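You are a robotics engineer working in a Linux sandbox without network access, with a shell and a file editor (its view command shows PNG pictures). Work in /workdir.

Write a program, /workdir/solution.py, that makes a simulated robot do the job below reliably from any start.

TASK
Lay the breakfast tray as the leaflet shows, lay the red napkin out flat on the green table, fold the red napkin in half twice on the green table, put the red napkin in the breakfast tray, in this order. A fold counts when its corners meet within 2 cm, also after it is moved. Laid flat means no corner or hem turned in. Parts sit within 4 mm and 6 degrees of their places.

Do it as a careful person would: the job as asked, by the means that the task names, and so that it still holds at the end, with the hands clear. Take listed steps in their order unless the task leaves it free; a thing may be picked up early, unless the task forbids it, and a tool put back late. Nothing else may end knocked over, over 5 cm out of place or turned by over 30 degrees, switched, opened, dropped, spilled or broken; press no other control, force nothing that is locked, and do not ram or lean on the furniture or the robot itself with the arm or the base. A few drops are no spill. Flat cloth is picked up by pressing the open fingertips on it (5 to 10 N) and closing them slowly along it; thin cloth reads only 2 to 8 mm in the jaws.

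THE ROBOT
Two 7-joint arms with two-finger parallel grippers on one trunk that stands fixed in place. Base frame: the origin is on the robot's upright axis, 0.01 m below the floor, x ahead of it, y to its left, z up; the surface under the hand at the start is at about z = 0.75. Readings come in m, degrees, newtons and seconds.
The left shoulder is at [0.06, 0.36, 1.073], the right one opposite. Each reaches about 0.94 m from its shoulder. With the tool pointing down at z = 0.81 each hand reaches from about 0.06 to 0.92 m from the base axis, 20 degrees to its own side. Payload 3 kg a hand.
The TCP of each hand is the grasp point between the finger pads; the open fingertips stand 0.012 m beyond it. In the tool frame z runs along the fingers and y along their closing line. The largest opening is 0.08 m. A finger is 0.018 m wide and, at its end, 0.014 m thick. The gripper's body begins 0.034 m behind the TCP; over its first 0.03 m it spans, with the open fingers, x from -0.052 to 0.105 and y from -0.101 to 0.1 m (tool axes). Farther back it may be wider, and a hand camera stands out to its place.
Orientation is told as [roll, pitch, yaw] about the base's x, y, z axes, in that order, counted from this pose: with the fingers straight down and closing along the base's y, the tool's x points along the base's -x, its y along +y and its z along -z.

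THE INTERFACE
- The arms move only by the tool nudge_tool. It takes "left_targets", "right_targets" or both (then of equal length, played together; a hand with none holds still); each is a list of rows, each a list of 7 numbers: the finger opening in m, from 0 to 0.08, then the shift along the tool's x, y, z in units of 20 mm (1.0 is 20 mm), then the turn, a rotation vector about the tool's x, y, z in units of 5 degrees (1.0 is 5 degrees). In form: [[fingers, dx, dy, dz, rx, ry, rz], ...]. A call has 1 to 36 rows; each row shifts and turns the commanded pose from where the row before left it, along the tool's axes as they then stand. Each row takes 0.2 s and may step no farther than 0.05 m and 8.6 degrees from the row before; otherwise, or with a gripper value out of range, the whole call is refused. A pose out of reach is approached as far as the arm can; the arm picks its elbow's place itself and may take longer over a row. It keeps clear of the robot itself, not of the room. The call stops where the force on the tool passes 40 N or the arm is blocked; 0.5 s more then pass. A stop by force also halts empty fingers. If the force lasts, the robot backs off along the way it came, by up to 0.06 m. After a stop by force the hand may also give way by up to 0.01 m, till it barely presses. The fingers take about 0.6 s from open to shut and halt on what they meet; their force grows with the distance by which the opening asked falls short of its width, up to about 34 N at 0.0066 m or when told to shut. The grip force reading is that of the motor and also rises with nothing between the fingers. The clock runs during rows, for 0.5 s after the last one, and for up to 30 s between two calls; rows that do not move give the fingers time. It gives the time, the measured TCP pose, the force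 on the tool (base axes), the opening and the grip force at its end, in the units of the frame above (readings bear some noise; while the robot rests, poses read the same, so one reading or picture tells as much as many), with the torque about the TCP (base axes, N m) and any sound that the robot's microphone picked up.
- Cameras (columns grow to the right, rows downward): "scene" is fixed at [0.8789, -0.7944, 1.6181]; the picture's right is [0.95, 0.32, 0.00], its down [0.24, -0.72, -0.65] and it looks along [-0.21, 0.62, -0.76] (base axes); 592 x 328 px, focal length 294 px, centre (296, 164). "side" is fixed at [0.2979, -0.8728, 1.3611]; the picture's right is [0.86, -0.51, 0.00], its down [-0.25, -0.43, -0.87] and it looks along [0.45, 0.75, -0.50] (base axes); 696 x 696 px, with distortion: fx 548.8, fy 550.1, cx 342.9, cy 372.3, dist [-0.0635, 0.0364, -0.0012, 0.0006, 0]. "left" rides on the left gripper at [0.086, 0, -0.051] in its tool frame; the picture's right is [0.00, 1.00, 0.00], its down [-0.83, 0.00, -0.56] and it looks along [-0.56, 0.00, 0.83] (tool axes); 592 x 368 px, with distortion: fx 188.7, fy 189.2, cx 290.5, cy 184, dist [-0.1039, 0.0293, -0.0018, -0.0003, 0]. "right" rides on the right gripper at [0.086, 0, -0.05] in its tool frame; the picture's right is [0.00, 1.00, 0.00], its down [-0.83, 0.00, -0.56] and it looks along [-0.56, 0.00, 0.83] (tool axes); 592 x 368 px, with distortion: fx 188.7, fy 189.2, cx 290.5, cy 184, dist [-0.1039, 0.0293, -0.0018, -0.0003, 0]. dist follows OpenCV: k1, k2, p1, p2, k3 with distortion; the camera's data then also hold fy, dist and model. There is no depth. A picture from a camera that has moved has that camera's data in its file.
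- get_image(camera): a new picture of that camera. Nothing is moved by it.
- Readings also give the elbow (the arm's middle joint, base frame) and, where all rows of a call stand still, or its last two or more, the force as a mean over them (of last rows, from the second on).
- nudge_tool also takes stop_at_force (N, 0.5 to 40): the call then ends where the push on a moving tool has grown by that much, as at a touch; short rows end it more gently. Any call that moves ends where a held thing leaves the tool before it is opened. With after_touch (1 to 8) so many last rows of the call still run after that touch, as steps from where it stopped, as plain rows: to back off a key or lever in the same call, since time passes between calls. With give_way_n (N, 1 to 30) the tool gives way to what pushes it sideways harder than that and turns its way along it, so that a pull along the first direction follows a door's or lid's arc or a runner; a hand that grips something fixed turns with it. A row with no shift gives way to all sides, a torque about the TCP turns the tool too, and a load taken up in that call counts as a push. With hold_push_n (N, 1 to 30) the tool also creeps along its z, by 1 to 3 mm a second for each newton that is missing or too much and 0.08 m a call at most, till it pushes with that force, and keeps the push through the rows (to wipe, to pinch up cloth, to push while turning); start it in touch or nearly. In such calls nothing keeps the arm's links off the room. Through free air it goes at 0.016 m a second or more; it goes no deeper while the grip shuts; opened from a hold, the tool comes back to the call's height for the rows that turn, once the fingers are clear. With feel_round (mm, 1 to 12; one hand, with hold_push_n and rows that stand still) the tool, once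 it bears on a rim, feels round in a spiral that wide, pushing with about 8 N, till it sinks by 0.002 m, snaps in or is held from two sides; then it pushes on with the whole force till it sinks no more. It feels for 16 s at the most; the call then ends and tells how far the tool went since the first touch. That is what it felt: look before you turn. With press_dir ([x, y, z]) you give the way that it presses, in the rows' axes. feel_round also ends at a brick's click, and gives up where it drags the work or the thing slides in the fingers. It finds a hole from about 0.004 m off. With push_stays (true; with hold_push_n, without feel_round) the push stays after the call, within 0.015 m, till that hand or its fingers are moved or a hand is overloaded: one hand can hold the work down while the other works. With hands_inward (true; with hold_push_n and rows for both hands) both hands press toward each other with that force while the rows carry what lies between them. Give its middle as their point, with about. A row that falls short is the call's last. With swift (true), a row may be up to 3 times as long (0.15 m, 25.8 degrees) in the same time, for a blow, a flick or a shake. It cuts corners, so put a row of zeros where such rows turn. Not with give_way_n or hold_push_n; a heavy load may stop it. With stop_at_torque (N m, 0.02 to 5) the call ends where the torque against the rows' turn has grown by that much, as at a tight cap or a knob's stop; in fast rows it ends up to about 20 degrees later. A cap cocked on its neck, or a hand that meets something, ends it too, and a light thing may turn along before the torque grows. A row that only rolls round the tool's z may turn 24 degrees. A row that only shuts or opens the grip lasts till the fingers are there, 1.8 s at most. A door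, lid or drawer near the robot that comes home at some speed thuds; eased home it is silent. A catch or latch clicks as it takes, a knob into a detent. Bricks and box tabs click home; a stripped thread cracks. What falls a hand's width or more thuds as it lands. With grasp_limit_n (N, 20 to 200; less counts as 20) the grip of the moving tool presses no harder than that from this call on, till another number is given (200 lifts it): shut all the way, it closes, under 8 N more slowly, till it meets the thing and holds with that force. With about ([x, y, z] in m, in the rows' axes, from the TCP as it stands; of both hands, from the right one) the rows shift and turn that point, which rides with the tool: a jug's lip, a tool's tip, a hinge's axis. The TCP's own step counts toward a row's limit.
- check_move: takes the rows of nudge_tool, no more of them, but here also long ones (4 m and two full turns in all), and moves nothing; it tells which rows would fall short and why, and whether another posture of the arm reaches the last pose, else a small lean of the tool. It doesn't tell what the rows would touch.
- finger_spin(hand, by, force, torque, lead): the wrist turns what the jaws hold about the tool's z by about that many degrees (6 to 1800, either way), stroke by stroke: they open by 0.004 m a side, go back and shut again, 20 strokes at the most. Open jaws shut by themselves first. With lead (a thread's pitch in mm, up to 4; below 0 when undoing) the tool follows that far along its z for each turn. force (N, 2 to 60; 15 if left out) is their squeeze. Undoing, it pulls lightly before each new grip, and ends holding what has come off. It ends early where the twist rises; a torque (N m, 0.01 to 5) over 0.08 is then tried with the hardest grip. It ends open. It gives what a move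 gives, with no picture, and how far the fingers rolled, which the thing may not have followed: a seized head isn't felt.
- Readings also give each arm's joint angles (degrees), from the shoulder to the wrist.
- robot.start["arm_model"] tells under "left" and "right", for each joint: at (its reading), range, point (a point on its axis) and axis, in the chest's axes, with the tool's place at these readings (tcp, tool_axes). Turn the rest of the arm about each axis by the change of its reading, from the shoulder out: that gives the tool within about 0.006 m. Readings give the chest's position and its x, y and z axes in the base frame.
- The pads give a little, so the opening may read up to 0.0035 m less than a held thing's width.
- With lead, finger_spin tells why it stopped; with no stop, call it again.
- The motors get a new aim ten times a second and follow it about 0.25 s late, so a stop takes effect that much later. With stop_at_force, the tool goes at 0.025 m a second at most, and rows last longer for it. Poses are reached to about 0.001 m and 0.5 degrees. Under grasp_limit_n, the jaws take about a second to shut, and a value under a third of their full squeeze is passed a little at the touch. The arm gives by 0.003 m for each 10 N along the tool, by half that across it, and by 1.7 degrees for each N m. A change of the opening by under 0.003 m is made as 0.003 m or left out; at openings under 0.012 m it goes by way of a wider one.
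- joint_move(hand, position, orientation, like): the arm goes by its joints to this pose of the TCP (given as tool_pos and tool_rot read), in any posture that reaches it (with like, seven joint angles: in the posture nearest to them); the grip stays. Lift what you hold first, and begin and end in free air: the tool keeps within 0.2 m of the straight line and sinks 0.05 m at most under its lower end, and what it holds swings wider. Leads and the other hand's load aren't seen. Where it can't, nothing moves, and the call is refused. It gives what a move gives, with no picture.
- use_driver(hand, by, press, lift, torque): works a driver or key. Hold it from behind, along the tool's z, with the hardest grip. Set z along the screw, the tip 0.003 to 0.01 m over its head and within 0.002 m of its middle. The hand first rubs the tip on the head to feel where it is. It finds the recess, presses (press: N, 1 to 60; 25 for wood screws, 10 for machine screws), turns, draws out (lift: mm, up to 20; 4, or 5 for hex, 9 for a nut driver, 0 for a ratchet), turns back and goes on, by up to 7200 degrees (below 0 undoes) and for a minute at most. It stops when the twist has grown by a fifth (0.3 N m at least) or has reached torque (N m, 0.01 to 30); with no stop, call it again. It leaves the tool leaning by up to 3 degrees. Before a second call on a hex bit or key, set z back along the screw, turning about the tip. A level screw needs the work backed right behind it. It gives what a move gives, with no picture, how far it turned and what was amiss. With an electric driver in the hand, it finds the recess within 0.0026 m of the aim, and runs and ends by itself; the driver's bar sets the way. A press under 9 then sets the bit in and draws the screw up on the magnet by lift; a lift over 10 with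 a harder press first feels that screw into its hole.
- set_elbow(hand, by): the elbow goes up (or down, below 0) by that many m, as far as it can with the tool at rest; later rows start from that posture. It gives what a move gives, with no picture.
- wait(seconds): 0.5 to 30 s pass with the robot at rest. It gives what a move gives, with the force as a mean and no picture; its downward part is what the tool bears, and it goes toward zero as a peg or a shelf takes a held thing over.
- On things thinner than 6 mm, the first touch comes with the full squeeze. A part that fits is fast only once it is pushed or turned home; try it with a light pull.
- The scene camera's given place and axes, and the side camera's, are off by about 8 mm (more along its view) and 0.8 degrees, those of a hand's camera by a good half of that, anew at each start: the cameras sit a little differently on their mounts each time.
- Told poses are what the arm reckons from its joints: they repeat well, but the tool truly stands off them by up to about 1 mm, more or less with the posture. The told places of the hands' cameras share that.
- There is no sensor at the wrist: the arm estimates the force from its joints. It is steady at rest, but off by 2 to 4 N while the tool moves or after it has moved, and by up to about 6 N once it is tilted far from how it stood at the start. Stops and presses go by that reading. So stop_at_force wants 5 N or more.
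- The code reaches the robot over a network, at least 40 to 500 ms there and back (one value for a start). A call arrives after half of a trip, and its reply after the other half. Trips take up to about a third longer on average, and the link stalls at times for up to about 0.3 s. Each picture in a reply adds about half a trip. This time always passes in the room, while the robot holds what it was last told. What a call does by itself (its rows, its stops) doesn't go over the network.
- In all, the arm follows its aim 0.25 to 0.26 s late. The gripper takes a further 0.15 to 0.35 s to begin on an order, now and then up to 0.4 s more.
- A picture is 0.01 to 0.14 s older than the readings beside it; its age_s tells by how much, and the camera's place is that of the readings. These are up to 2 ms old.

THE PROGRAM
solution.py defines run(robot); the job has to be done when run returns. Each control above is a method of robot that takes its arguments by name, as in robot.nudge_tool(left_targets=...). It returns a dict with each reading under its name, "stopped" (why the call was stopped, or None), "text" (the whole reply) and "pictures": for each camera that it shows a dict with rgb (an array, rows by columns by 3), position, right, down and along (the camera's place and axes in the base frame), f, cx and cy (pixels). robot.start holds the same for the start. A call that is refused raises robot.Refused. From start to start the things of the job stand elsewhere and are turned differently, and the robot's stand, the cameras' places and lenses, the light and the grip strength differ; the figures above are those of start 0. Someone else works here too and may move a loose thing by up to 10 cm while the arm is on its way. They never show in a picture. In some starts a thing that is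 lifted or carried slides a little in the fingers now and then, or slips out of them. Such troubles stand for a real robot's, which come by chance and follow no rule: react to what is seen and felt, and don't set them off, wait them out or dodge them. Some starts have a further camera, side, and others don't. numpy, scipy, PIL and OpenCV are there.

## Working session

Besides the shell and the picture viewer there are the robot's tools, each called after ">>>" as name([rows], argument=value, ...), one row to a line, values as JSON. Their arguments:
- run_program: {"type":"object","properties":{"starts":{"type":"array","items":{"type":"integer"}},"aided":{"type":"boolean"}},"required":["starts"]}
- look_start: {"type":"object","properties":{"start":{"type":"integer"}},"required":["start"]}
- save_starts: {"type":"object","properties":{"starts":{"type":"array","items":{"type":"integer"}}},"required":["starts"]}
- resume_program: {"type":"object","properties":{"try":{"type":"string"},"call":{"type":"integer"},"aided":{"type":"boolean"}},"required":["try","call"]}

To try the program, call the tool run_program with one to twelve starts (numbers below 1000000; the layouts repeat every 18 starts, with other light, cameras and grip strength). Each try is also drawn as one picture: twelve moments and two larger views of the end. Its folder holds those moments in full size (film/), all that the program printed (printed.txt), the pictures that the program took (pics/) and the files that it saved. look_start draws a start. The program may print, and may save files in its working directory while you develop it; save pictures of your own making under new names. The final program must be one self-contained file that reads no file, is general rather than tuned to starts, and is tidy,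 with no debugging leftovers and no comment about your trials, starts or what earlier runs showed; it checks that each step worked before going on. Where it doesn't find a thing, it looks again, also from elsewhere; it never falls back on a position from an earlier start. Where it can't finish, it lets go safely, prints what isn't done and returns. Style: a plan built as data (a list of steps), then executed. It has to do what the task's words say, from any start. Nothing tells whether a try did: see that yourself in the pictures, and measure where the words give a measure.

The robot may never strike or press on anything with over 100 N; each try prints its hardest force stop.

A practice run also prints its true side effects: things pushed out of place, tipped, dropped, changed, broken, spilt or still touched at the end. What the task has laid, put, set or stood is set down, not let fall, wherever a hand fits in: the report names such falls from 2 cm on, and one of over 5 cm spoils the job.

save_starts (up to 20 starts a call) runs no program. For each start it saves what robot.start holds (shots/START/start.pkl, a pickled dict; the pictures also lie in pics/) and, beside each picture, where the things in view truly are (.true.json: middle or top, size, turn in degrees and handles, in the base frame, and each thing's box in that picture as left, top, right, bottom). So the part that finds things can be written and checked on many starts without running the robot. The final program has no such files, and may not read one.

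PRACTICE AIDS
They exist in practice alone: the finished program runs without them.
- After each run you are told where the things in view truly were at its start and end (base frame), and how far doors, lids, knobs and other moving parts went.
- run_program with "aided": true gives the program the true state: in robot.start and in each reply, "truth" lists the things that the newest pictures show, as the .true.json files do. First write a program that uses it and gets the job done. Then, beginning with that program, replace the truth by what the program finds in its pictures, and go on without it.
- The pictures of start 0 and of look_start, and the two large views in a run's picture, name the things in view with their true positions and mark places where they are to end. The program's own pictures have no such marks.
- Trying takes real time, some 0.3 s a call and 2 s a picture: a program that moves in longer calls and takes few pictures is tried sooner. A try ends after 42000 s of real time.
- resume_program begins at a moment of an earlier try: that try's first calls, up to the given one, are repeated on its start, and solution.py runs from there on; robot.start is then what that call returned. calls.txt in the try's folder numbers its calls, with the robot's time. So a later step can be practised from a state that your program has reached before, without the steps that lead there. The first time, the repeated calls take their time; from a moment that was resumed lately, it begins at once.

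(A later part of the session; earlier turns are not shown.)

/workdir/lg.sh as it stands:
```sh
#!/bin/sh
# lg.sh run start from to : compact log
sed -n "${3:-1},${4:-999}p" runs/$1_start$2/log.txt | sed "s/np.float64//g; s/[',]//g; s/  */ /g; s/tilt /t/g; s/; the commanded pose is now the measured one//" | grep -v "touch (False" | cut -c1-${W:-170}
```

```bash
cd /workdir && cat src/85_lift.py src/95_plan.py
```

```text
# ---------------------------------------------------------------- holding the napkin

# How far from its shoulder a hand works: high over the table, down on it, and there with room to spare.
HIGH_RANGE, LOW_RANGE, EASY_RANGE = (0.27, 0.88), (0.38, 0.82), (0.39, 0.78)
ARMS_APART, LEAST_SPAN = 0.018, 0.19
CLOTH_READS = (0.001, 0.02)
SPLAY = 0.02
PINCH_PUSH, RESTING_PUSH = 9, 5

# A pinch's pose is that of the open fingers on the cloth. As they shut, the one on the tool's
# +y or -y side may keep its place: then still is 1 or -1, else 0.
Pinch = namedtuple("Pinch", "pose gap still")
# How cloth is laid down: how long and wide it lies, how far the hands go while it sinks, how high they end,
# by what angle their fingers trail, and how they are to stand about its middle when they take it next.
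Drape = namedtuple("Drape", "length width run height trail next_stances")


def face_to_face(distance, yaw):
    """The stance of two hands that face each other, the left one with this yaw."""
    return {hand: pose(-side * distance / 2 * heading(yaw), yaw + 90 - 90 * side) for hand, side in SIDE.items()}


def find_lanes(bench, stance, drape, facings):
    """Places to end a lay in, each after how tight it is there for the cloth and for hands that stand like this.

    The roomiest come first; above a tightness of 1, something hardly fits.
    """
    def off(mask):
        return chart.read(-chart.depth_in(mask), ends, 1)

    def least(margin, offsets):
        """For each end, the least that the margin comes to at these offsets from it."""
        cells = np.round(offsets @ bench.table[:3, :2] / (3 * chart.cell)).astype(int)
        shape = np.zeros([2 * abs(cells).max() + 1] * 2, np.uint8)
        shape[tuple(cells.T + abs(cells).max())] = 1
        return cv2.erode(margin.astype(np.float32), shape, borderType=cv2.BORDER_REPLICATE)

    chart = bench.chart
    bench.note_heights()
    ends = chart.point(np.moveaxis(np.indices(np.array(chart.bare.shape) // 3 + 20), 0, -1) * 3 - 30)
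    on_table, off_wall = 1.5 * (bench.within_edges(ends) - 0.03), 2 * bench.before_wall(ends) - 0.02
    off_things, off_tall_things, off_leaflet = (off(bench.heights[0] > height) for height in (0.003, 0.03, 0.16))
    off_loose_things = off((bench.fixed > 0) & (chart.distance_to(bench.on_tray | bench.tall) > 0.03))
    stations = [(stance, 0, LOW_RANGE, 0.02), (stance, drape.run, HIGH_RANGE, 0.08)]
    stations += [(poses, drape.length / 2 - 0.015, EASY_RANGE, 0.01) for poses in drape.next_stances]
    lanes = []
    for facing in facings:
        lane, forward = level_frame([0, 0, 0], facing), level_frame([0, 0, 0], wrapped(facing, 0, 180))
        across = (-drape.width / 2, drape.width / 2)
        lying, swept = (placed(lane, box((0.015 - length, 0.015), across, (0, 0), 0.03))
                        for length in (drape.length, drape.run + 0.03))
        margins = [least(on_table, lying), least(off_things, lying) - 0.01, least(off_loose_things, swept) - 0.025,
                   least(off_tall_things, swept) + 0.02]
        for (poses, back, (near, far), leeway), hand in product(stations, HANDS):
            if hand in poses:
                tool = level_frame(-back * heading(facing)) @ forward @ tool_frame(poses[hand])
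                stretch = norm((ends + tool[:3, 3] - bench.arms.shoulder[hand])[..., :2])
                body = placed(tool, HAND_BODY)
                wrist = placed(level_frame(tool[:3, 3], -20 * SIDE[hand]), UNDER_WRIST)
                margins += [stretch - near, 1.5 * (far - stretch), least(off_tall_things, body) + leeway,
                            least(off_leaflet, wrist) + 2 * leeway - 0.03, least(off_wall, body)]
        tightness = np.exp(-np.array(margins) / 0.015).sum(axis=0)
        tightness += 6 * (ends[..., 1] - drape.length / 2 * lane[1, 0]) ** 2
        for _ in range(3):
            end = ends.reshape(-1, 3)[tightness.argmin()]
            lanes.append((tightness.min(), np.r_[end[:2], drape.height, facing, drape.trail]))
            tightness[norm(ends - end) < 0.025] = np.inf
    return sorted(lanes, key=lambda option: option[0])


def ways_to_lay(bench, stance, drape, facings):
    """Lanes with their drapes, the best first. A long run is worth some tightness: it opens curled corners."""
    drapes = [(cost, drape._replace(run=drape.length + more)) for cost, more in ((0, 0.13), (0.5, 0.08), (1.5, 0.03))]
    options = [(tightness + cost, lane, drape) for cost, drape in drapes
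               for tightness, lane in find_lanes(bench, stance, drape, facings)]
    return [option[1:] for option in sorted(options, key=lambda option: option[0])]


def behind(place, back, height):
    return np.r_[place[:2] - back * heading(place[3])[:2], height, place[3:]]


def descent(lane, drape):
    """The places that the hands pass as they lay cloth down in this lane."""
    return [behind(lane, drape.run, drape.length + 0.025), behind(lane, drape.run - 0.01, drape.length + 0.003),
            behind(lane, drape.length - 0.03, drape.length - 0.04), behind(lane, 0.02, drape.height + 0.005), lane]


class Lift:
    """Pinches that are led as one. A place tells where their middle is: [x, y, height, heading, trail]."""

    def __init__(self, bench, pinches, facing):
        self.bench, self.arms, self.pinches = bench, bench.arms, pinches
        poses = {hand: p + np.r_[still * gap / 2 * heading(p[5] + 90), 0, 0, 0]
                 for hand, (p, gap, still) in pinches.items()}
        middle = np.mean([p[:3] for p in poses.values()], axis=0)
        self.place = np.r_[middle - UP * bench.top, facing, 0]
        self.offsets = {hand: carried(p, inverse(level_frame(middle, facing))) for hand, p in poses.items()}
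        self.way_in = {hand: [raised(pinch.pose, 0.1), pinch.pose] for hand, pinch in pinches.items()}

    def stance(self):
        """The hands' poses about their middle when they stand side by side."""
        about_turn = level_frame([0, 0, 0], self.place[3] - wrapped(self.place[3], 0, 180))
        return {hand: carried(p, about_turn) for hand, p in self.offsets.items()}

    def poses(self, place):
        motion = level_frame(place[:3] + UP * self.bench.top, place[3])
        poses = {hand: carried(p, motion) for hand, p in self.offsets.items()}
        if place[4]:
            tilt = min(place[4], np.interp(place[2], (0.02, 0.12), (0, 65)))
            return {hand: tipped(p, -heading(place[3]), tilt) for hand, p in poses.items()}
        return {hand: self.bench.reaching(hand, p[:3], p[5]) for hand, p in poses.items()}

    def paths(self, *places):
        stops = [self.place, *places]
        passed = [self.poses(place) for a, b in zip(stops, stops[1:])
                  for place in np.linspace(a, b, int(max(norm((b - a)[:3]) / 0.1, abs(b - a)[3] / 12)) + 2)[1:]]
        return {hand: [poses[hand] for poses in passed] for hand in self.offsets}

    def lead(self, *places, speed=0.12, **options):
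        self.arms.move(self.paths(*places), speed, **options)
        self.place = places[-1]

    def fits(self, *places):
        """Whether the hands have room and the arms keep clear of each other on the way through these places."""
        paths = self.paths(*places)
        passed = [dict(zip(paths, poses)) for poses in zip(*paths.values())]
        return (all(self.bench.room(hand, p) > -0.008 for poses in passed for hand, p in poses.items())
                and all(len(poses) == 1 or self.arms.gap_between(poses) > ARMS_APART for poses in passed))

    def can_pass(self, *places):
        """Whether the robot, too, finds that way possible from the posture that it has now."""
        return self.fits(*places) and self.arms.can_follow({hand: self.way_in[hand] + path
                                                            for hand, path in self.paths(*places).items()})

    def look_closely(self, sheet):
        """The napkin's outline, measured better from not far above the pinches."""
        self.bench.travel({hand: raised(pinch.pose, 0.15) for hand, pinch in self.pinches.items()})
        return Sheet(self.bench, sheet.views + [self.arms.look(hand) for hand in self.pinches])

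    def touch_down(self):
        self.arms.follow({hand: [at_height(self.arms.aim[hand], self.bench.top + FINGERTIP + 0.005)]
                          for hand in self.pinches}, 0.025, stop_at_force=7)

    def get_ready(self, posture):
        """High above the table, turn the hands as the pinches need them and park an idle one.

        Close to its shoulder, an arm presses steadily only with the elbow out.
        """
        bench, arms = self.bench, self.arms
        arms.move({hand: [bench.reaching(hand, arms.aim[hand][:3], self.pinches[hand].pose[5])
                          if hand in self.pinches else bench.parked(hand)] for hand in HANDS})
        for hand, pinch in self.pinches.items():
            arms.set_elbow(hand, posture if norm(arms.outward(hand, pinch.pose)) > 0.42 else ELBOW_OUT)

    def approach(self):
        """Set the open fingertips on the cloth."""
        self.arms.gap.update({hand: pinch.gap for hand, pinch in self.pinches.items()})
        self.bench.travel({hand: raised(pinch.pose, 0.04) for hand, pinch in self.pinches.items()})
        self.touch_down()

    def press_and_slide(self, motions):
        """Set the fingertips on the cloth and take it along as each hand goes through its level motions."""
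        arms = self.arms
        self.approach()
        self.slide_fingers({hand: arms.gap[hand] for hand in motions}, 1, 5, hold_push_n=RESTING_PUSH)
        arms.follow({hand: [carried(arms.aim[hand], motion) for motion in way] for hand, way in motions.items()},
                    0.035, hold_push_n=RESTING_PUSH)
        self.withdraw()

    def slide_fingers(self, gaps, rows, pause, **options):
        """Bring the pressing fingertips to these openings; those that are to keep their place do so."""
        slides = {hand: pinch.still * (self.arms.gap[hand] - gaps[hand]) / 2 for hand, pinch in self.pinches.items()}
        self.arms.jaws(gaps, rows, pause, slides, **options)

    def close(self, push):
        self.slide_fingers(dict.fromkeys(self.pinches, 0.0), 12, 7, hold_push_n=push, grasp_limit_n=SQUEEZE)
        self.arms.follow({hand: [raised(self.arms.aim[hand], 0.008)] for hand in self.pinches}, 0.02)

    def take(self, push=PINCH_PUSH):
        """Press the open fingertips on the cloth, close them slowly along it and make sure that they hold it."""
        bench = self.bench
        earlier, bench.tried = bench.tried, bench.tried + [pinch.pose for pinch in self.pinches.values()]
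        self.approach()
        self.close(push)
        self.way_in = {hand: [] for hand in self.pinches}
        missed = [pinch.pose for hand, pinch in self.pinches.items()
                  if not CLOTH_READS[0] < self.arms.opening(hand) < CLOTH_READS[1]]
        if missed:
            bench.tried = earlier + missed
            self.unpinch()
            self.withdraw()
            raise Setback("the fingers did not catch the napkin")

    def check(self):
        if min(self.arms.opening(hand) for hand in self.pinches) < CLOTH_READS[0]:
            raise Setback("the napkin slipped from the fingers")

    def shake(self, stroke):
        arms = self.arms
        arms.move({hand: [arms.aim[hand] + np.r_[stroke, 0, 0, 0], arms.aim[hand]] * 2 for hand in self.pinches},
                  0.74, swift=True)
        arms.rest(0.7)
        arms.aim.update({hand: arms.measured(hand) for hand in self.pinches})

    def span(self):
        return norm((self.offsets["left"] - self.offsets["right"])[:2])

    def set_apart(self, span):
        for p in self.offsets.values():
            p[:2] = 0, np.sign(p[1]) * span / 2

    def stretch(self):
        """Move the hands apart till the cloth between them is taut, then ease it a little."""
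        least = self.span()
        self.set_apart(max(least, 0.4))
        self.arms.follow(self.paths(self.place), 0.008, stop_at_force=5)
        self.set_apart(max(least, norm((self.arms.measured("left") - self.arms.measured("right"))[:3]) - 0.012))
        self.lead(self.place)

    def lay(self, lane, drape, speed):
        """Let the hanging hem graze the table, then sink while going ahead, so that the cloth trails out flat."""
        start, *onward = descent(lane, drape)
        self.bench.napkin = at_height(behind(lane, drape.length / 2, 0)[:3], self.bench.top)
        self.lead(start, speed=0.2)
        self.arms.rest(1.5)
        self.lead(*onward, speed=speed)

    def unpinch(self):
        """Loosen the fingers, then open them while they press, which smooths their pleat out."""
        self.touch_down()
        self.arms.jaws(dict.fromkeys(self.pinches, 0.012), 2)
        self.slide_fingers({hand: pinch.gap for hand, pinch in self.pinches.items()}, 10, 5, hold_push_n=RESTING_PUSH)

    def let_go_of_hem(self):
        """Land moving back and inward, which splays the drooping corners; then open, and draw the slack out."""
        spare = min(self.arms.gap_between(self.poses(self.place)) - ARMS_APART, self.span() - LEAST_SPAN)
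        self.set_apart(self.span() - np.clip(spare, 0, 2 * SPLAY))
        self.lead(behind(self.place, SPLAY, FINGERTIP + 0.01), speed=0.05)
        self.unpinch()
        lane = level_frame([0, 0, 0], self.place[3])
        pulls = {hand: placed(lane, [2 * SPLAY, np.sign(p[1]) * SPLAY, 0]) for hand, p in self.offsets.items()}
        self.arms.follow({hand: [self.arms.aim[hand] + np.r_[pull, 0, 0, 0]] for hand, pull in pulls.items()}, 0.03,
                         hold_push_n=RESTING_PUSH)

    def push_over(self):
        """Open the fingers and lay the ridge that stood between them over to the front."""
        self.arms.jaws(dict.fromkeys(self.pinches, 0.03), 3)
        self.arms.follow(self.paths(behind(self.place, -0.04, 0.03)), 0.06)
        self.withdraw()

    def withdraw(self):
        self.arms.follow({hand: [raised(self.arms.aim[hand], 0.06)] for hand in self.pinches}, 0.08)


# ---------------------------------------------------------------- the plan

Step = namedtuple("Step", "name action arguments attempts")

PLAN = [
    Step("find the table and the tray", Bench.get_bearings, (), 3),
    Step("stand the juice glass in the tray", lay_part, (GLASS, 0), 10),
    Step("stand the egg cup in the tray", lay_part, (CUP, 1), 10),
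    Step("stand the honey jar in the tray", lay_part, (JAR, 2), 10),
    Step("stand the salt shaker in the tray", lay_part, (SHAKER, 3), 10),
    Step("set the egg in its cup", lay_part, (EGG, CUP), 10),
    Step("chart the cleared table", Bench.survey, (STANDPOINTS[0],), 3),
    Step("lay the napkin out flat", spread_napkin, (), 60),
    Step("fold the napkin in half", fold_napkin, (FIRST_FOLD,), 20),
    Step("fold the napkin in half again", fold_napkin, (SECOND_FOLD,), 16),
    Step("put the napkin in the tray", put_napkin_in_tray, (), 12),
]


def free_hands(bench):
    """Set down whatever the hands still hold, open them and raise them clear."""
    arms = bench.arms
    if bench.table is None:
        return
    arms.rest(1.0)
    holding = [hand for hand in HANDS if arms.gap[hand] == 0 and arms.opening(hand) > 0.001]
    if holding and bench.napkin is not None:
        middle = np.mean([arms.aim[hand][:3] for hand in holding], axis=0)
        if middle[2] > bench.top + OVER_THINGS:
            arms.follow({hand: [arms.aim[hand] + np.r_[(bench.napkin - middle)[:2], 0, 0, 0, 0]] for hand in holding}, 0.1)
    if holding:
        arms.follow({hand: [at_height(arms.aim[hand], min(arms.aim[hand][2], bench.top + 0.04))] for hand in holding},
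                    0.025, stop_at_force=8)
    shut = [hand for hand in HANDS if arms.gap[hand] == 0]
    if shut:
        arms.jaws({hand: min(arms.opening(hand) + 0.025, OPEN) for hand in shut}, 3)
    if arms.follow({hand: [bench.aloft(hand, arms.aim[hand], OVER_THINGS)] for hand in HANDS}, 0.1):
        apart = np.r_[0.025 * unit(arms.aim["left"][:2] - arms.aim["right"][:2]), 0, 0, 0, 0]
        arms.follow({hand: [arms.aim[hand] + side * apart] for hand, side in SIDE.items()}, 0.05)


def run(robot):
    bench = Bench(robot)
    attempts, current = [0] * len(PLAN), 0
    while current < len(PLAN) and attempts[current] < PLAN[current].attempts:
        step = PLAN[current]
        attempts[current] += 1
        try:
            step.action(bench, *step.arguments)
            current += 1
        except (Setback, robot.Refused) as trouble:
            print(f"{step.name}: {trouble}")
            free_hands(bench)
            if isinstance(trouble, Undone):
                current = [step.action for step in PLAN].index(spread_napkin)
    if bench.table is not None:
        bench.arms.follow({hand: bench.route(hand, bench.parked(hand), OVER_THINGS) for hand in HANDS}, 0.24)
    for step in PLAN[current:]:
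        print("not done:", step.name)
```

```bash
cd /workdir && cat src/90_napkin.py
```

```text
# ---------------------------------------------------------------- spreading the napkin

NARROW_GAP, WIDE_GAP = 0.048, 0.066
ONE_LAYER_READS = 0.00255
AT_HEMS = [{hand: pose([ahead, 0.14 * side, 0]) for hand, side in SIDE.items()} for ahead in (-0.165, 0.165)]
BY_A_HEM = Drape(0.36, 0.37, 0.39, 0.04, 0, [face_to_face(0.33, -90), *AT_HEMS])
BY_A_DIAGONAL = Drape(0.29, 0.48, 0.32, 0.05, 0, [])
BY_A_CORNER = Drape(0.46, 0.2, 0.47, 0.03, 0, [])
SHAKING_HEIGHT = 0.42


def hem_likeness(first, second):
    """How much two corners of the outline look like the ends of one hem, from 0 to 1."""
    ends = [a.squareness * (1 + 2 * np.exp(-(angle_between(a.sides, b.point - a.point).min() / 18) ** 2))
            for a, b in ((first, second), (second, first))]
    return (sum(ends) + 4 * np.exp(-((norm(first.point - second.point) - NAPKIN) / 0.13) ** 2)) / 10


def count_near(point, others):
    return sum(norm(p[:2] - point[:2]) < 0.09 for p in others)


def has_room(bench, hand, pinch):
    """Whether the hand gets to this pinch on the table or in the tray's bed, clear of other things."""
    tips = placed(tool_frame(pinch.pose), finger_points(pinch.gap))
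    return (bench.room(hand, pinch.pose) > 0 and bench.within_edges(tips).min() > 0.002
            and bench.clearance(tips) > -TRAY_FLOOR - 0.004
            and norm(bench.arms.outward(hand, pinch.pose)) > LOW_RANGE[0] - 0.03)


def corner_pinches(bench, sheet, hand, corner, toward, turn):
    """The pinches of a corner after which the hand can turn that much, each with its cost, the best first.

    Narrow jaws take the top layer alone. They open wider where they close aslant to the weave or have missed.
    """
    side = min(corner.sides, key=lambda direction: angle_between(direction, toward))
    options = []
    for askew in range(0, 360, 15):
        gap = min(NARROW_GAP + 0.006 * (count_near(corner.point, bench.tried) + (20 < askew % 90 < 70)), WIDE_GAP)
        yaw = wrapped(bearing(side) + 90 + askew, MIDDLE_YAW[hand])
        site = sheet.pinch_site(corner.point, yaw, gap) if abs(yaw + turn - MIDDLE_YAW[hand]) < 115 else None
        if site is None:
            continue
        still = np.sign((site - corner.point) @ heading(yaw + 90))
        pinch = Pinch(bench.reaching(hand, at_height(site, bench.top + FINGERTIP), yaw), gap, still)
        costs = [0.04 * (askew % 180 > 0 and corner.squareness > SQUARE_ENOUGH / 2), abs(wrapped(askew, 0, 180)) / 2000,
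                 norm(site - corner.point), 2 * max(EASY_RANGE[0] - norm(bench.arms.outward(hand, site)), 0),
                 abs(yaw + turn) / 20000, abs(pinch.pose[4]) / 600, 0.02 * bench.times_tried(pinch.pose)]
        if has_room(bench, hand, pinch):
            options.append((sum(costs), pinch))
    return sorted(options, key=lambda option: option[0])


def lifts_by_two_corners(bench, sheet):
    """Lifts by two corners of the outline that lie about side by side, the most promising first.

    The held hem leads, or it would end turned back. A mere bundle is not laid close to the table's near edge.
    """
    def promise(pair):
        return hem_likeness(*pair) - 0.06 * sum(count_near(c.point, bench.tried + bench.last_held) for c in pair)

    pairs = [(a, b) for a, b in product(sheet.corners, repeat=2)
             if norm(a.point - b.point) > 0.2 and abs(bearing(a.point - b.point) - 90) < 60]
    stance = {hand: pose([0, 0.14 * side, 0]) for hand, side in SIDE.items()}
    facings = bearing(bench.table[:, 0]) + np.arange(-30, 21, 10)
    away, toward = (find_lanes(bench, stance, BY_A_HEM, facings + way)[0][1] for way in (0, 180))
    for left, right in sorted(pairs, key=promise, reverse=True)[:8]:
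        ahead = bearing(left.point - right.point) - 90
        inward = heading(ahead) * np.sign((sheet.middle - left.point) @ heading(ahead))
        taut = hem_likeness(left, right) > 0.6 and abs(norm(left.point - right.point) - NAPKIN) < 0.018
        least_behind = 0.02 if bench.within_edges(toward[:3]) > 0.12 else 0.08
        lane = toward if (sheet.middle - left.point) @ heading(ahead) > least_behind else away
        turn = wrapped(lane[3], 0, 180) - ahead
        options = product(corner_pinches(bench, sheet, "left", left, right.point - left.point, turn)[:12],
                          corner_pinches(bench, sheet, "right", right, left.point - right.point, turn)[:12])
        lifts = (Lift(bench, {"left": a, "right": b}, lane[3] - turn)
                 for (_, a), (_, b) in sorted(options, key=lambda pair: pair[0][0] + pair[1][0]))
        for lift in islice((lift for lift in lifts if lift.span() > LEAST_SPAN and lift.fits(lift.place)), 2):
            length = NAPKIN + FINGERTIP - abs((lift.place[:3] - left.point) @ inward)
            drape = BY_A_HEM._replace(length=length, run=length)
            if lift.fits(*way_up(lift, lane), *descent(lane, drape)):
                yield lift, lane, drape, taut


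def way_up(lift, lane):
    return behind(lift.place, 0, 0.3), behind(lane, 0.17, SHAKING_HEIGHT)


def hang_by_two_corners(bench, lift, lane, drape, taut):
    """Lift the napkin, shake it out unless it hangs taut, and lay it down with a long run if there is room for one."""
    lift.take()
    times = {hand: count_near(pinch.pose, bench.last_held) + 1 + (bench.arms.opening(hand) > ONE_LAYER_READS)
             for hand, pinch in lift.pinches.items()}
    lift.lead(*way_up(lift, lane), speed=0.2)
    span = lift.span()
    if not taut:
        lift.shake(-0.08 * UP)
        lift.check()
        lift.stretch()
        lift.shake(-0.09 * bench.table[:3, 0])
    hanging = BY_A_DIAGONAL if lift.span() + 2 * drape.length > 2.9 * NAPKIN else drape
    for way in ways_to_lay(bench, lift.stance(), hanging, [lane[3]]):
        if lift.can_pass(*descent(*way)):
            lane, drape = way
            break
    else:
        lift.set_apart(span)
    lift.lay(behind(lane, SPLAY, drape.height), drape._replace(run=drape.run - SPLAY), 0.15)
    lift.let_go_of_hem()
    lift.withdraw()
    bench.tried, bench.last_held = [], [bench.arms.aim[hand] for hand in HANDS for _ in range(times[hand])]


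def hang_by_one_corner(bench, sheet):
    """Lift the napkin by one point and lay it across the table at full length: its far tip is then a corner."""
    options = []
    for hand in HANDS:
        stance = {hand: pose([0, 0, 0], MIDDLE_YAW[hand])}
        tightness, lane = find_lanes(bench, stance, BY_A_CORNER, (-105, -90, -75, 75, 90, 105))[0]
        options += [(cost - 0.02 * corner.squareness + 0.05 * tightness, hand, pinch, lane) for corner in sheet.corners
                    for cost, pinch in corner_pinches(bench, sheet, hand, corner, sheet.middle - corner.point, 0)]
    if not options:
        raise Setback("no hand can take the napkin where it lies")
    _, hand, pinch, lane = min(options, key=lambda option: option[0])
    lift = Lift(bench, {hand: pinch}, lane[3] + pinch.pose[5] - MIDDLE_YAW[hand])
    lift.get_ready(ELBOW_UP)
    lift.take()
    lift.lead(behind(lift.place, 0, 0.3), behind(lane, 0.25, 0.53), speed=0.2)
    lift.shake(-0.1 * UP)
    lift.check()
    lift.lay(lane, BY_A_CORNER, 0.17)
    lift.push_over()
    bench.tried, bench.last_held, bench.vain_lifts = [], [], 0


def uncover(bench, part):
    """Lift the napkin off the part and lay it back toward its own middle."""
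    sheet, hidden = Sheet(bench, bench.views), at_height(bench.parts[part][:3, 3], bench.top)
    away = unit(sheet.middle - hidden)
    beside = [Corner(hidden + distance * away, [away], 0) for distance in (0.08, 0.1, 0.12)]
    bench.note_heights()
    options = [(cost + norm(spot.point - hidden), hand, pinch) for spot, hand in product(beside, HANDS)
               for cost, pinch in corner_pinches(bench, sheet, hand, spot, away, 0)]
    if options:
        _, hand, pinch = min(options, key=lambda option: option[0])
        lift = Lift(bench, {hand: pinch._replace(still=0)}, bearing(away))
        lift.get_ready(ELBOW_UP)
        lift.take()
        lift.lead(behind(lift.place, 0, 0.12), behind(lift.place, -0.08, 0.12), behind(lift.place, -0.12, 0.05),
                  speed=0.06)
        lift.push_over()


def shake_out(bench, sheet):
    """Lift the napkin by two corners, or by one where that isn't possible or has not opened it for long."""
    bench.vain_lifts = 0 if sheet.openness > 0.8 else bench.vain_lifts + 1
    for lift, lane, drape, taut in islice(lifts_by_two_corners(bench, sheet), 5 * (bench.vain_lifts < 9)):
        lift.get_ready(ELBOW_UP)
        if lift.can_pass(*way_up(lift, lane), *descent(lane, drape)):
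            return hang_by_two_corners(bench, lift, lane, drape, taut)
    hang_by_one_corner(bench, sheet)


def pressing(bench, hand, point, inward, stroke):
    """Shut fingertips on the cloth, as near to the point as they can stand and then go outward by the stroke."""
    for inset, yaw in product(np.arange(0, 0.11, 0.015), (90, 45, 0)):
        site = at_height(point + inset * inward, bench.top + FINGERTIP)
        end = Pinch(bench.reaching(hand, site, bearing(bench.table[:, 0]) - SIDE[hand] * yaw), 0.0, 0)
        start = end._replace(pose=carried(end.pose, level_frame(stroke * inward)))
        if has_room(bench, hand, end) and has_room(bench, hand, start):
            return start
    return None


def pull_taut(bench, ends, slack):
    """Hold one end down and stroke this much slack out toward the other, which has more room; tells if it could."""
    off_things = bench.chart.distance_to(bench.fixed > 0)
    fixed, loose = sorted(ends, key=lambda end: min(bench.within_edges(end), bench.chart.read(off_things, end),
                                                    end[0] - EASY_RANGE[0] + 0.05))
    way = unit(loose - fixed)
    holder, stroker = HANDS if way[1] < 0 else HANDS[::-1]
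    presses = {holder: pressing(bench, holder, fixed + 0.03 * way, way, 0),
               stroker: pressing(bench, stroker, loose - max(0.015, 0.03 - slack) * way, -way, slack)}
    if any(press is None for press in presses.values()):
        return False
    hands = Lift(bench, presses, 0)
    hands.get_ready(ELBOW_OUT)
    if not hands.can_pass(hands.place):
        return False
    hands.press_and_slide({holder: [np.eye(4)], stroker: [level_frame(slack * way)]})
    return True


def smooth_out(bench):
    """Pull an almost open napkin along its shorter diagonal till it lies flat and square; gives its outline."""
    pulled = np.zeros(2)
    for pulls_left in range(4, -1, -1):
        sheet = look_at_napkin(bench)
        tips = sheet.quadrangle(0).tips
        diagonals = norm(tips[:2] - tips[2:])
        shorter = diagonals.argmin()
        slack = (diagonals.max() if is_flat(sheet) else DIAGONAL + 0.008) - diagonals[shorter]
        helps = sheet.openness > 0.8 and 0.007 < slack < 0.06 and abs(diagonals[shorter] - pulled[shorter]) > 0.003
        if not (helps and pulls_left and pull_taut(bench, tips[shorter::2], slack)):
            break
        pulled[shorter] = diagonals[shorter]
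    return sheet


def spread_napkin(bench):
    """Hang the napkin from its corners, lay it down and smooth it, till it lies flat where it can be folded."""
    bench.map_table([view for standpoint in STANDPOINTS[0] for view in bench.look_from_above(*standpoint)])
    for _ in range(8):
        sheet = smooth_out(bench)
        if is_flat(sheet) and any(lifts_to_fold(bench, sheet, FIRST_FOLD)):
            return
        shake_out(bench, sheet)
    raise Setback("the napkin does not lie flat")


# ---------------------------------------------------------------- folding the napkin

# A fold halves the napkin's length. The first one is laid askew, so that the hands can stand
# one behind the other for the second without the arms meeting.
Fold = namedtuple("Fold", "width gap push drape facings")
FIRST_FOLD = Fold(NAPKIN, 0.052, PINCH_PUSH, Drape(0.185, 0.37, 0.31, 0.028, 55, [face_to_face(0.15, 0)]), (-45, 135))
SECOND_FOLD = Fold(NAPKIN / 2, 0.05, RESTING_PUSH,
                   Drape(0.185, 0.26, 0.31, 0.028, 55, [{"right": pose([0, 0, 0], 60)}]), (0, 180))
HEM_INSET, CREASE_INSET = 0.018, 0.011
FOLDING_HEIGHT = 0.21


def lifts_to_fold(bench, sheet, fold):
    """Lifts by both ends of the line that the fold is to lie on, with their lanes; the roomiest first."""
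    yaw, doubled = bearing(bench.table[:, 0]), fold.width < NAPKIN
    quadrangle = sheet.quadrangle(wrapped(bench.creases[0] + 90, yaw, 180) if doubled else yaw)
    if not is_rectangle(quadrangle, NAPKIN, fold.width, 0.02):
        return
    ends = dict(zip(HANDS, quadrangle.corners.reshape(2, 2, 3).mean(axis=1)))
    ahead = bearing(ends["left"] - ends["right"]) - 90
    pinches = {}
    for hand in HANDS:
        inward = unit(ends[other(hand)] - ends[hand])
        inset = CREASE_INSET if doubled and inward @ heading(bench.creases[0]) < 0 else HEM_INSET
        inset += np.median((sheet.edge[norm(sheet.edge - ends[hand]) < 0.05] - ends[hand]) @ inward)
        site = at_height(ends[hand] + inset * inward, bench.top + FINGERTIP)
        pinches[hand] = Pinch(pose(site, bearing(inward)), fold.gap, 0)
        if not has_room(bench, hand, pinches[hand]):
            return
    stance = Lift(bench, pinches, ahead).stance()
    ways = ways_to_lay(bench, stance, fold.drape, yaw + np.array(fold.facings))
    for share, (lane, drape) in product((1, 0.7, 0.4), ways):
        lane = lane * [1, 1, 1, 1, share]
        lift = Lift(bench, pinches, ahead + lane[3] - wrapped(lane[3], yaw, 180))
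        if lift.fits(behind(lift.place, 0, FOLDING_HEIGHT), *descent(lane, drape)):
            yield lift, lane, drape


def fold_napkin(bench, fold):
    """Raise the napkin by its middle line, so that the halves come together, and lay it down doubled."""
    sheet = look_at_napkin(bench)
    for lift, *_ in islice(lifts_to_fold(bench, sheet, fold), 1):
        lift.get_ready(ELBOW_OUT)
        sheet = lift.look_closely(sheet)
    for lift, lane, drape in lifts_to_fold(bench, sheet, fold):
        if lift.can_pass(behind(lift.place, 0, FOLDING_HEIGHT), *descent(lane, drape)):
            break
    else:
        shake_out(bench, look_at_napkin(bench))
        raise Undone("the napkin does not lie ready for this fold")
    lift.take(fold.push)
    bench.creases = lane[3] + np.r_[0, bench.creases[0] - lift.place[3]]
    lift.lead(behind(lift.place, 0, FOLDING_HEIGHT), speed=0.1)
    lift.lay(lane, drape, 0.08)
    lift.check()
    lift.push_over()
    bench.tried = list(bench.arms.aim.values())
    if not is_rectangle(look_at_napkin(bench).quadrangle(lane[3]), NAPKIN / 2, fold.width, 0.02):
        raise Undone("the fold is askew")


# ---------------------------------------------------------------- putting the napkin in the tray

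PACKET_REACH = 0.13
TIP_GAP = 0.055


def packet_frame(bench, sheet):
    """The twice folded napkin's frame: under its middle, x toward the tip in which the creases meet."""
    quadrangle = sheet.quadrangle(bench.creases[0])
    if not is_rectangle(quadrangle, NAPKIN / 2, NAPKIN / 2, 0.03):
        raise Undone("the napkin is no longer neatly folded")
    middle = bench.napkin = at_height(quadrangle.corners.mean(axis=0), bench.top)
    tip = max(quadrangle.corners, key=lambda corner: corner @ sum(map(heading, bench.creases)))
    return level_frame(middle, bearing(tip - middle))


def look_down(bench, where):
    """Look straight down on this frame with the right hand's camera."""
    yaw = bearing(bench.tray[:, 0]) + 45
    bench.arms.gap["right"] = OPEN
    bench.send("right", pose(at_height(where[:3, 3], bench.top + 0.2) + 0.055 * heading(yaw), yaw, 20))
    return [bench.arms.look("right")]


def slide_packet(bench, packet, *goals):
    """Press on the middle of the folded napkin, which holds its layers together, and slide it through these frames."""
    turn = bearing((goals[-1] @ inverse(packet))[:, 0])
    hand = Lift(bench, {"right": Pinch(pose(packet[:3, 3] + UP * FINGERTIP, 60 - turn / 2), OPEN, 0)}, 0)
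    hand.get_ready(ELBOW_OUT)
    hand.press_and_slide({"right": [goal @ inverse(packet) for goal in goals]})
    bench.creases += turn


def draw_over_rim(bench, sheet, entered):
    """Pinch the folded napkin's tip, where all layers hang together, and draw it low into the tray."""
    way = bearing(entered[:, 0])
    tip = sheet.edge[(sheet.edge @ heading(way)).argmax()]
    site = at_height(tip - (TIP_GAP / 2 - 0.002) * heading(way), bench.top + FINGERTIP)
    lift = Lift(bench, {"right": Pinch(pose(site, way + 90), TIP_GAP, 1)}, way)
    lift.get_ready(ELBOW_OUT)
    lift.take(RESTING_PUSH)
    end = np.r_[placed(entered, [PACKET_REACH - TIP_GAP, 0, 0])[:2], TRAY_FLOOR + 0.03, way, 0]
    left = norm((end - lift.place)[:2])
    lift.lead(behind(lift.place, 0, 0.04), behind(end, 0.8 * left, 0.065), behind(end, 0.45 * left, 0.065),
              behind(end, 0.15 * left, 0.045), end, speed=0.05)
    lift.check()
    lift.push_over()


def by_the_bed(bench, inward=0.0, aside=0.0, turn=0.0):
    """A frame near the middle of the tray's bed; its x points the way that the napkin comes in."""
    return bench.tray @ level_frame([TRAY_BED[0], 0, 0], -90) @ level_frame([inward, aside, 0], turn)


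def put_napkin_in_tray(bench):
    """Slide the folded napkin up to the tray, draw it in tip first and turn it square, so that no layer hangs free."""
    packet = packet_frame(bench, look_at_napkin(bench))
    bench.follow_tray(look_down(bench, by_the_bed(bench)))
    progress = (inverse(by_the_bed(bench)) @ packet)[0, 3]
    if progress < -TRAY_HALF[1] - NAPKIN / 4:
        waiting = by_the_bed(bench, -TRAY_HALF[1] - 0.04 - PACKET_REACH, -0.01)
        slide_packet(bench, packet, waiting)
        packet = waiting
    if progress < -0.04:
        draw_over_rim(bench, Sheet(bench, look_down(bench, packet)), by_the_bed(bench, -0.01, -0.01))
    for _ in range(3):
        sheet = Sheet(bench, look_down(bench, by_the_bed(bench)))
        bench.follow_tray(sheet.views)
        packet = packet_frame(bench, sheet)
        if abs(placed(inverse(by_the_bed(bench)), sheet.edge)[:, :2]).max() < TRAY_HALF[1]:
            return
        goal = by_the_bed(bench, turn=45)
        turn = bearing((goal @ inverse(packet))[:, 0])
        slide_packet(bench, packet, packet @ level_frame([0, 0, 0], 0.7 * turn), goal)
    raise Undone("the napkin does not lie within the tray")
```

```bash
cd /workdir && cat dev/r4.py dev/debug.py dev/cd.py; cat ln.sh; cat sq.py
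```

```text
import random, resource
chance = random.SystemRandom().random
def zoom(b, cam):
    im = np.array(b.robot.get_image(camera=cam)['pictures'][cam]['rgb'], np.float32)[70:330, 134:446]
    im = 255 * np.clip(im / np.percentile(im, 99), 0, 1) ** .7
    cv2.imwrite(f'shot_{Spy.me.n:04d}.png', cv2.resize(im, (360, 300), interpolation=cv2.INTER_CUBIC).clip(0, 255).astype(np.uint8)[..., ::-1])
MODE = []
_take3 = Lift.take
def _take4(l, *a):
    if MODE: log('F0', inlift(l))
    _take3(l, *a)
    if MODE: log('F1', inlift(l), gaps(l.bench))
Lift.take = _take4
def probe(b, h, pt, yaw, push=5, base=0):
    a = b.arms; a.gap[h] = 0.0
    p = pose(at_height(pt, b.top + FINGERTIP + base), yaw)
    b.travel({h: raised(p, .02)}, .03); a.follow({h: [raised(p, .007)]}, .025)
    a.jaws({h: 0.0}, 1, 9, {h: 0}, hold_push_n=push)
    z, f = a.measured(h)[2] - p[2], a.force(h)[2]
    a.follow({h: [raised(p, .02)]}, .08)
    return round(float(z * 1e3), 1)
def probes(b, sheet, second, base=0):
    q = sheet.quadrangle(b.creases[0]); r0 = rel()
    ks = [int((q.corners @ sum(map(heading, b.creases))).argmin())] if second else [1, 2]
    for i in ks:
        k = q.corners[i]; d = unit(unit(q.corners[i - 1] - k) + unit(q.corners[(i + 1) % 4] - k))
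        opts = [(h, Pinch(pose(at_height(k, b.top + FINGERTIP + base), wrapped(bearing(d), MIDDLE_YAW[h], 180)), 0.0, 0)) for h in HANDS]
        h, pin = min(opts, key=lambda o: abs(norm(b.arms.outward(o[0], k)) - .56) + (b.room(o[0], o[1].pose) < 0))
        if b.room(h, pin.pose) < 0: log('NOPROBE'); continue
        Lift(b, {h: pin}, 0).get_ready(ELBOW_OUT); b.arms.gap[h] = 0.0; b.send(h, raised(pin.pose, .05))
        out = [probe(b, h, k + s * d, pin.pose[5], base=base) for s in (.07, .024, .014, .006)]
        log('PROBE', 1 + second, out, [x[:2] for x in inframe(level_frame(k, bearing(d))) if abs(x[0]) + abs(x[1]) < 150], r0, rel())
        b.arms.follow({h: [b.aloft(h, b.arms.aim[h], .3)]}, .24)
def kshot(b):
    k = own().mean(axis=0); c = np.array(Spy.me.truth['red napkin']['centre']); yaw = bearing(c - k)
    for y in (yaw, yaw + 180):
        for h in ('right', 'left'):
            p = pose(at_height(k, b.top + .06) + .02 * heading(y), y)
            if abs(wrapped(y - MIDDLE_YAW[h])) < 105 and b.room(h, p) > 0:
                b.arms.gap[h] = OPEN; b.send(h, p); zoom(b, h); log('KSHOT', 'in' if y > yaw else 'out', rel())
                b.arms.follow({h: [b.aloft(h, b.arms.aim[h], .3)]}, .24); break
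_fold = fold_napkin
def fold_napkin(b, fold):
    MODE[:] = ['A']; second = fold.width < NAPKIN
    log('FOLD', 1 + second, fold.gap, 'A')
    try: _fold(b, fold)
    finally: log('FOLDED', rel()); MODE[:] = []
    probes(b, LAST[0], second)
    if second: kshot(b)
LAST = []
_look = look_at_napkin
def look_at_napkin(b): LAST[:] = [_look(b)]; return LAST[0]
_put = put_napkin_in_tray
def put_napkin_in_tray(b):
    _put(b); log('CYCLE', rel()); log('RSS', resource.getrusage(0).ru_maxrss // 1000); raise Undone('again')
trace('slide_packet', lambda r, b, p, *g: (inframe(g[-1]), rel()))
trace('draw_over_rim', lambda r, b, s, g: (inframe(g), rel()))
trace('pull_taut', lambda r, b, e, l: (r, round(1e3 * l), rel()))
trace('hang_by_one_corner', before=lambda b, s: '')
trace('spread_napkin', lambda r, b: ('FLAT', nap(b)))
_hang = hang_by_two_corners
def hang_by_two_corners(b, l, lane, drape, taut):
    calm = taut and chance() > .35
    log('HANG2', 'calm' if calm else 'taut' if taut else 'slack', round(lane[3])); _hang(b, l, lane, drape, calm)
LIMIT = 1800
time_limit(LIMIT); retrace()
_fh = free_hands
def free_hands(b):
    _fh(b)
    if Spy.me.t > LIMIT + 50 or os.path.exists('/workdir/dev/STOP'): raise TimeUp
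run = spied(run)

# ======== development only ========
import pickle, time, traceback
np.set_printoptions(precision=4, suppress=True, linewidth=200)
TRUE = dict(zip(PARTS, ['blue juice glass', 'white egg cup', 'small honey jar', 'salt shaker', 'white egg']))
JOINTS = []
class Spy:
    me = None
    def __init__(s, robot):
        s.r = robot; s.start = robot.start; s.Refused = robot.Refused; s.n = 0; s.t = 0; s.truth = {}; Spy.me = s; s.last = None; s.pics = {}; s.f = open('log.txt', 'w'); s.t0 = time.time()
    def __getattr__(s, name):
        def call(**kw):
            r = getattr(s.r, name)(**kw); s.n += 1
            if 'time_s' in r: s.t = r['time_s']; s.last = r; JOINTS.append((s.n, {k: r[k] for k in r if k.endswith(('angles', 'elbow', 'tool_pos', 'tool_rot', '_force', 'gap'))}))
            for t in r.get('truth') or []: s.truth[t['name'] + ('_top' if 'top' in t else '')] = t
            ex = [l for l in r['text'].split('\n') if not l.startswith(('left_', 'right_', 'chest', 'time_s', 'left joints', 'right joints', 'taken', 'stops so far', 'hardest press')) and 'as much as was asked' not in l]
            if ex and name != 'check_move': log('  !', name, str(ex)[:260])
            if name == 'check_move': s.checked = r['text']
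            if name == 'get_image':
                c = kw['camera']; s.pics[s.n] = dict({k: v for k, v in r['pictures'][c].items() if k != 'rgb'}, cam=c, truth=dict(s.truth), read={k: v for k, v in (s.last or {}).items() if k not in ('text', 'truth', 'pictures')})
            return r
        return call
def log(*a):
    __import__('builtins').print(f'[{Spy.me.n} {Spy.me.t:.0f}s]', *a, file=Spy.me.f, flush=True)
def true_frame(part):
    t = Spy.me.truth.get(TRUE[part])
    return None if t is None else level_frame(t['centre'], t['yaw'] - 90, t['tilt'])
def fr(f): return None if f is None else f'{(f[:3, 3] * 1e3).round(1)} tilt {angle_between(f[:3, 2], UP):.1f}@{bearing(f[:, 2]):.0f}'
def trace(name, after=None, before=None, owner=None):
    fn = getattr(owner, name) if owner else globals()[name]
    def w(*a, **k):
        if before: log(name, '>', before(*a, **k))
        try: r = fn(*a, **k)
        except Setback as e:
            if not getattr(e, 'seen', 0): log('SETBACK in', name, e); e.seen = 1
            raise
        if after: log(name, after(r, *a, **k))
        return r
    setattr(owner, name, w) if owner else globals().__setitem__(name, w)
def true_held(b, hand, part):
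    t = true_frame(part)
    return None if t is None else inverse(tool_frame(b.arms.measured(hand))) @ t
trace('locate', lambda r, b, p: (p.name, [q.name[:5] for q in b.parts], fr(b.parts[p]), fr(true_frame(p))))
trace('uncover', lambda r, b, p: p.name)
trace('make_room', lambda r, b, p: p.name)
trace('plan_transfer', lambda r, b, p, g: r and (r.hand, round(float(r.cost), 1), r.take.round(3).tolist(), r.give.round(3).tolist(), 'direct' if r.goal is g else 'relay'))
trace('pick_up', lambda r, b, h, p, t: (fr(r), fr(true_held(b, h, p)), b.arms.opening(h)))
trace('check_hold', lambda r, b, h, p, held, v: ('same' if r is held else 'SLID ' + fr(r), fr(true_held(b, h, p)), b.arms.opening(h)))
trace('touch', lambda r, a, h, g, *x: (r, ((a.measured(h) - g)[:3] * 1e3).round(1).tolist(), a.force(h).tolist()), owner=Arms)
trace('seen_in_seat', lambda r, b, p, pl, h: ('goal', fr(seat(b, p, pl)), 'seen', fr(r), 'true', fr(true_frame(p))))
trace('lay_part')
BENCH = []
_init = Bench.__init__
def _keep(self, robot): _init(self, robot); BENCH.append(self)
Bench.__init__ = _keep
def spied(fn):
    def run(robot):
        spy = Spy(robot)
        try: fn(spy)
        except Exception as e: type(e).__name__ == 'TimeUp' or log(traceback.format_exc()) or __import__('builtins').print(traceback.format_exc()[-200:])
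        finally:
            b = BENCH[-1]
            log('END real', round(time.time() - spy.t0))
            pickle.dump(dict(joints=JOINTS, pics=spy.pics, mount={h: (m.told, m.error) for h, m in b.arms.mount.items()}, table=b.table, half=b.table_half, tray=b.tray), open('data.pkl', 'wb'))
    return run
import os
def tp(b, x, y, z=0.0): return placed(b.table, [x, y, z])
def intab(b, p): return (placed(inverse(b.table), p) * 1e3).round().astype(int).tolist()
def own(): return np.array(Spy.me.truth['red napkin']['own_corners'])
def face(): o = own(); return '+' if np.cross(o[1] - o[0], o[2] - o[1])[2] > 0 else '-'
def nap(b):
    t = Spy.me.truth.get('red napkin')
    return t and (intab(b, t['own_corners']), t['lies_open'], round((t['top_z'] - b.top) * 1e3))
def gaps(b): return [round(b.arms.opening(h) * 1e3, 1) for h in HANDS]
def hands(b): return [(h[0], intab(b, b.arms.measured(h)[:3]), round(b.arms.opening(h) * 1e3, 1), b.arms.force(h).round().tolist()) for h in HANDS]
def snap(b, cam='scene'):
    b.robot.get_image(camera=cam); log('snap', nap(b), hands(b))
_sheet = Sheet.__init__
def _sheet2(self, b, views, *a):
    _sheet(self, b, views, *a)
    c = self.chart; im = c.rgb.astype(np.uint8).copy()
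    def cell(p): return tuple(int(q) for q in np.round(c.cells(p))[::-1])
    for p in self.edge[::3]: cv2.circle(im, cell(p), 0, (255, 255, 0), -1)
    for q in self.corners: cv2.circle(im, cell(q.point), 5 + int(6 * q.squareness), (0, 255, 255), 1)
    if 'red napkin' in Spy.me.truth:
        for p, col in zip(own(), [(255, 255, 255), (0, 0, 255), (0, 0, 0), (255, 0, 255)]): cv2.circle(im, cell(p), 3, col, -1)
    b.pic = (im, cell, Spy.me.n); save_top(b)
    q = self.quadrangle(0); log('sheet', (q.sides * 1e3).round().astype(int), round(q.stray * 1e3), nap(b))
def save_top(b):
    im = b.pic[0][15:325, 30:][::-1, ::-1].copy()
    cv2.putText(im, f'{b.pic[2]}', (44, 34), 0, 0.6, (255, 255, 255), 1)
    cv2.imwrite(f'top_{b.pic[2]:04d}.png', im[..., ::-1])
Sheet.__init__ = _sheet2
def restored(robot, src):
    b = Bench(robot); D = pickle.load(open(f'/workdir/runs/{src}/data.pkl', 'rb'))
    for h in HANDS: b.arms.mount[h].error = D['mount'][h][1]
    b.table, b.table_half, b.tray = D['table'], D['half'], D['tray']
    return b
def rel():
    if 'red napkin' not in Spy.me.truth: return None
    o = own(); return (norm(o[:, None] - o) * 1e3).round().astype(int)[np.triu_indices(4, 1)].tolist()
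def inlift(l):
    if 'red napkin' not in Spy.me.truth: return None
    return (placed(inverse(level_frame([*l.place[:2], l.bench.top], l.place[3])), own()) * 1e3).round().astype(int).tolist()
def shot(b, cam):
    im = np.array(b.robot.get_image(camera=cam)['pictures'][cam]['rgb'], np.uint8)
    im = cv2.resize(im, (500, 500))[120:420, 100:460] if cam == 'side' else im[20:320, 110:470] if cam == 'scene' else cv2.resize(im[:340, 86:494], (360, 300))
    cv2.imwrite(f'shot_{Spy.me.n:04d}.png', im[..., ::-1])
def swivel(b):
    out = []
    for h in HANDS:
        s = b.arms.shoulder[h]; d = b.arms.measured(h)[:3] - s
        out.append(int(SIDE[h] * (np.array(b.arms.state[h + '_elbow']) - s) @ heading(bearing(d) + 90) * 100))
    return out
_take = Lift.take
def _take2(l, *a):
    b = l.bench; n0 = len(b.tried)
    ok = False
    try: _take(l, *a); ok = True
    finally:
        for h, p in l.pinches.items():
            miss = not ok and any(q is p.pose for q in b.tried[n0:])
            log('PINCH', h[0], 'gap', p.gap, 'MISS' if miss else round(b.arms.opening(h) * 1e3, 1), intab(b, p.pose[:3])[:2], 'yaw', round(p.pose[5]), 'lean', round(p.pose[4]), 'sw', swivel(b)[h == 'right'])
            if hasattr(b, 'pic'): cv2.line(b.pic[0], *[b.pic[1](p.pose[:3] + k * p.gap / 2 * heading(p.pose[5] + 90)) for k in (1, -1)], (0, 0, 0) if miss else (255, 255, 255), 2)
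        if hasattr(b, 'pic'): save_top(b)
Lift.take = _take2
trace('stretch', lambda r, l: round(l.span(), 3), owner=Lift)
trace('lay', lambda r, l, lane, d, *a: (intab(l.bench, lane[:3])[:2], round(lane[3]), 'run%d' % round(1e3 * (d.run - d.length)), gaps(l.bench), inlift(l)), owner=Lift)
trace('let_go_of_hem', lambda r, l, *a: inlift(l), owner=Lift)
trace('push_over', lambda r, l: inlift(l), owner=Lift)
_cf = Arms.can_follow
def _cf2(a, paths):
    r = _cf(a, paths)
    if not r: log('CANNOT', getattr(Spy.me, 'checked', '')[:330].replace('\n', ' '))
    return r
Arms.can_follow = _cf2
trace('packet_frame', lambda r, b, s: ('PACKET', rel()))
trace('free_hands')
def print(*a): log('PRINT', *a)
def retrace():
    PLAN[:] = [s._replace(action=globals().get(s.action.__name__, s.action)) for s in PLAN]
def closeup(b, h, pt, yaw, z=.05):
    b.arms.gap[h] = OPEN
    b.travel({h: pose(at_height(pt, b.top + z) + .02 * heading(yaw), yaw)}, .08); shot(b, h)
class TimeUp(Exception): pass
def time_limit(seconds):
    look = globals()['look_at_napkin']
    def limited(b):
        s = look(b)
        if Spy.me.t > seconds or os.path.exists('/workdir/dev/STOP'): raise TimeUp
        return s
    globals()['look_at_napkin'] = limited
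def inframe(f): return (placed(inverse(f), own()) * 1e3).round().astype(int).tolist()
#!/bin/sh
# ln.sh run start fromcall tocall : log lines by call number
W=999 ./lg.sh $1 $2 | awk -v a=$3 -v b=$4 '{n=substr($1,2)+0} n>=a && n<=b' | cut -c1-${W:-170}
"""sequence of napkin actions per start: sq.py RUN"""
import re,glob,sys
for f in sorted(glob.glob(f'runs/{sys.argv[1]}_start*/log.txt'),key=lambda s:int(s.split('start')[1].split('/')[0])):
    out=[]; want=False; last=''
    for l in open(f):
        m=re.match(r'\[(\d+) (\d+)s\] (.*)',l)
        if not m: continue
        n,t,x=m.groups()
        if x.startswith('HANG2'): w=x.split(); out.append(f'{n}'+w[1][0].upper()+('v' if int(w[2])>90 else '^'))
        elif x.startswith('PINCH') and 'MISS' in x: out.append('x'+x[6])
        elif x.startswith('lay '):
            want=True
            if re.search(r'(79|80)\.\d',x): out.append('one')
        elif x.startswith('sheet') and want: out.append('='+x.split(']],')[1].split(',')[0].strip()[1:]); want=False
        elif x.startswith('FOLD '): w=x.split(); out.append(f'| {n}F{w[1]}'+(f'p{w[3]}' if w[1]=='2' else '')); last=w[1]
        elif x.startswith('FOLDED'): r=sorted(eval(x[7:])); out.append(str(r[:2] if last=='1' else r[-1:]).replace(' ',''))
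        elif x.startswith('CYCLE'): out.append(f'DONE{max(eval(x[6:]))}@{t}')
        elif x.startswith('PRINT') and 'napkin' in x.split(':')[0] and not any(k in x for k in('did not catch','again','nowhere')) or 'askew' in x and 'PRINT' in x or 'ready' in x and 'PRINT' in x: out.append('<'+' '.join(x.split()[-2:])[:14]+'>')
    print(f.split('start')[1].split('/')[0]+':',' '.join(out).replace(' =','='))
```

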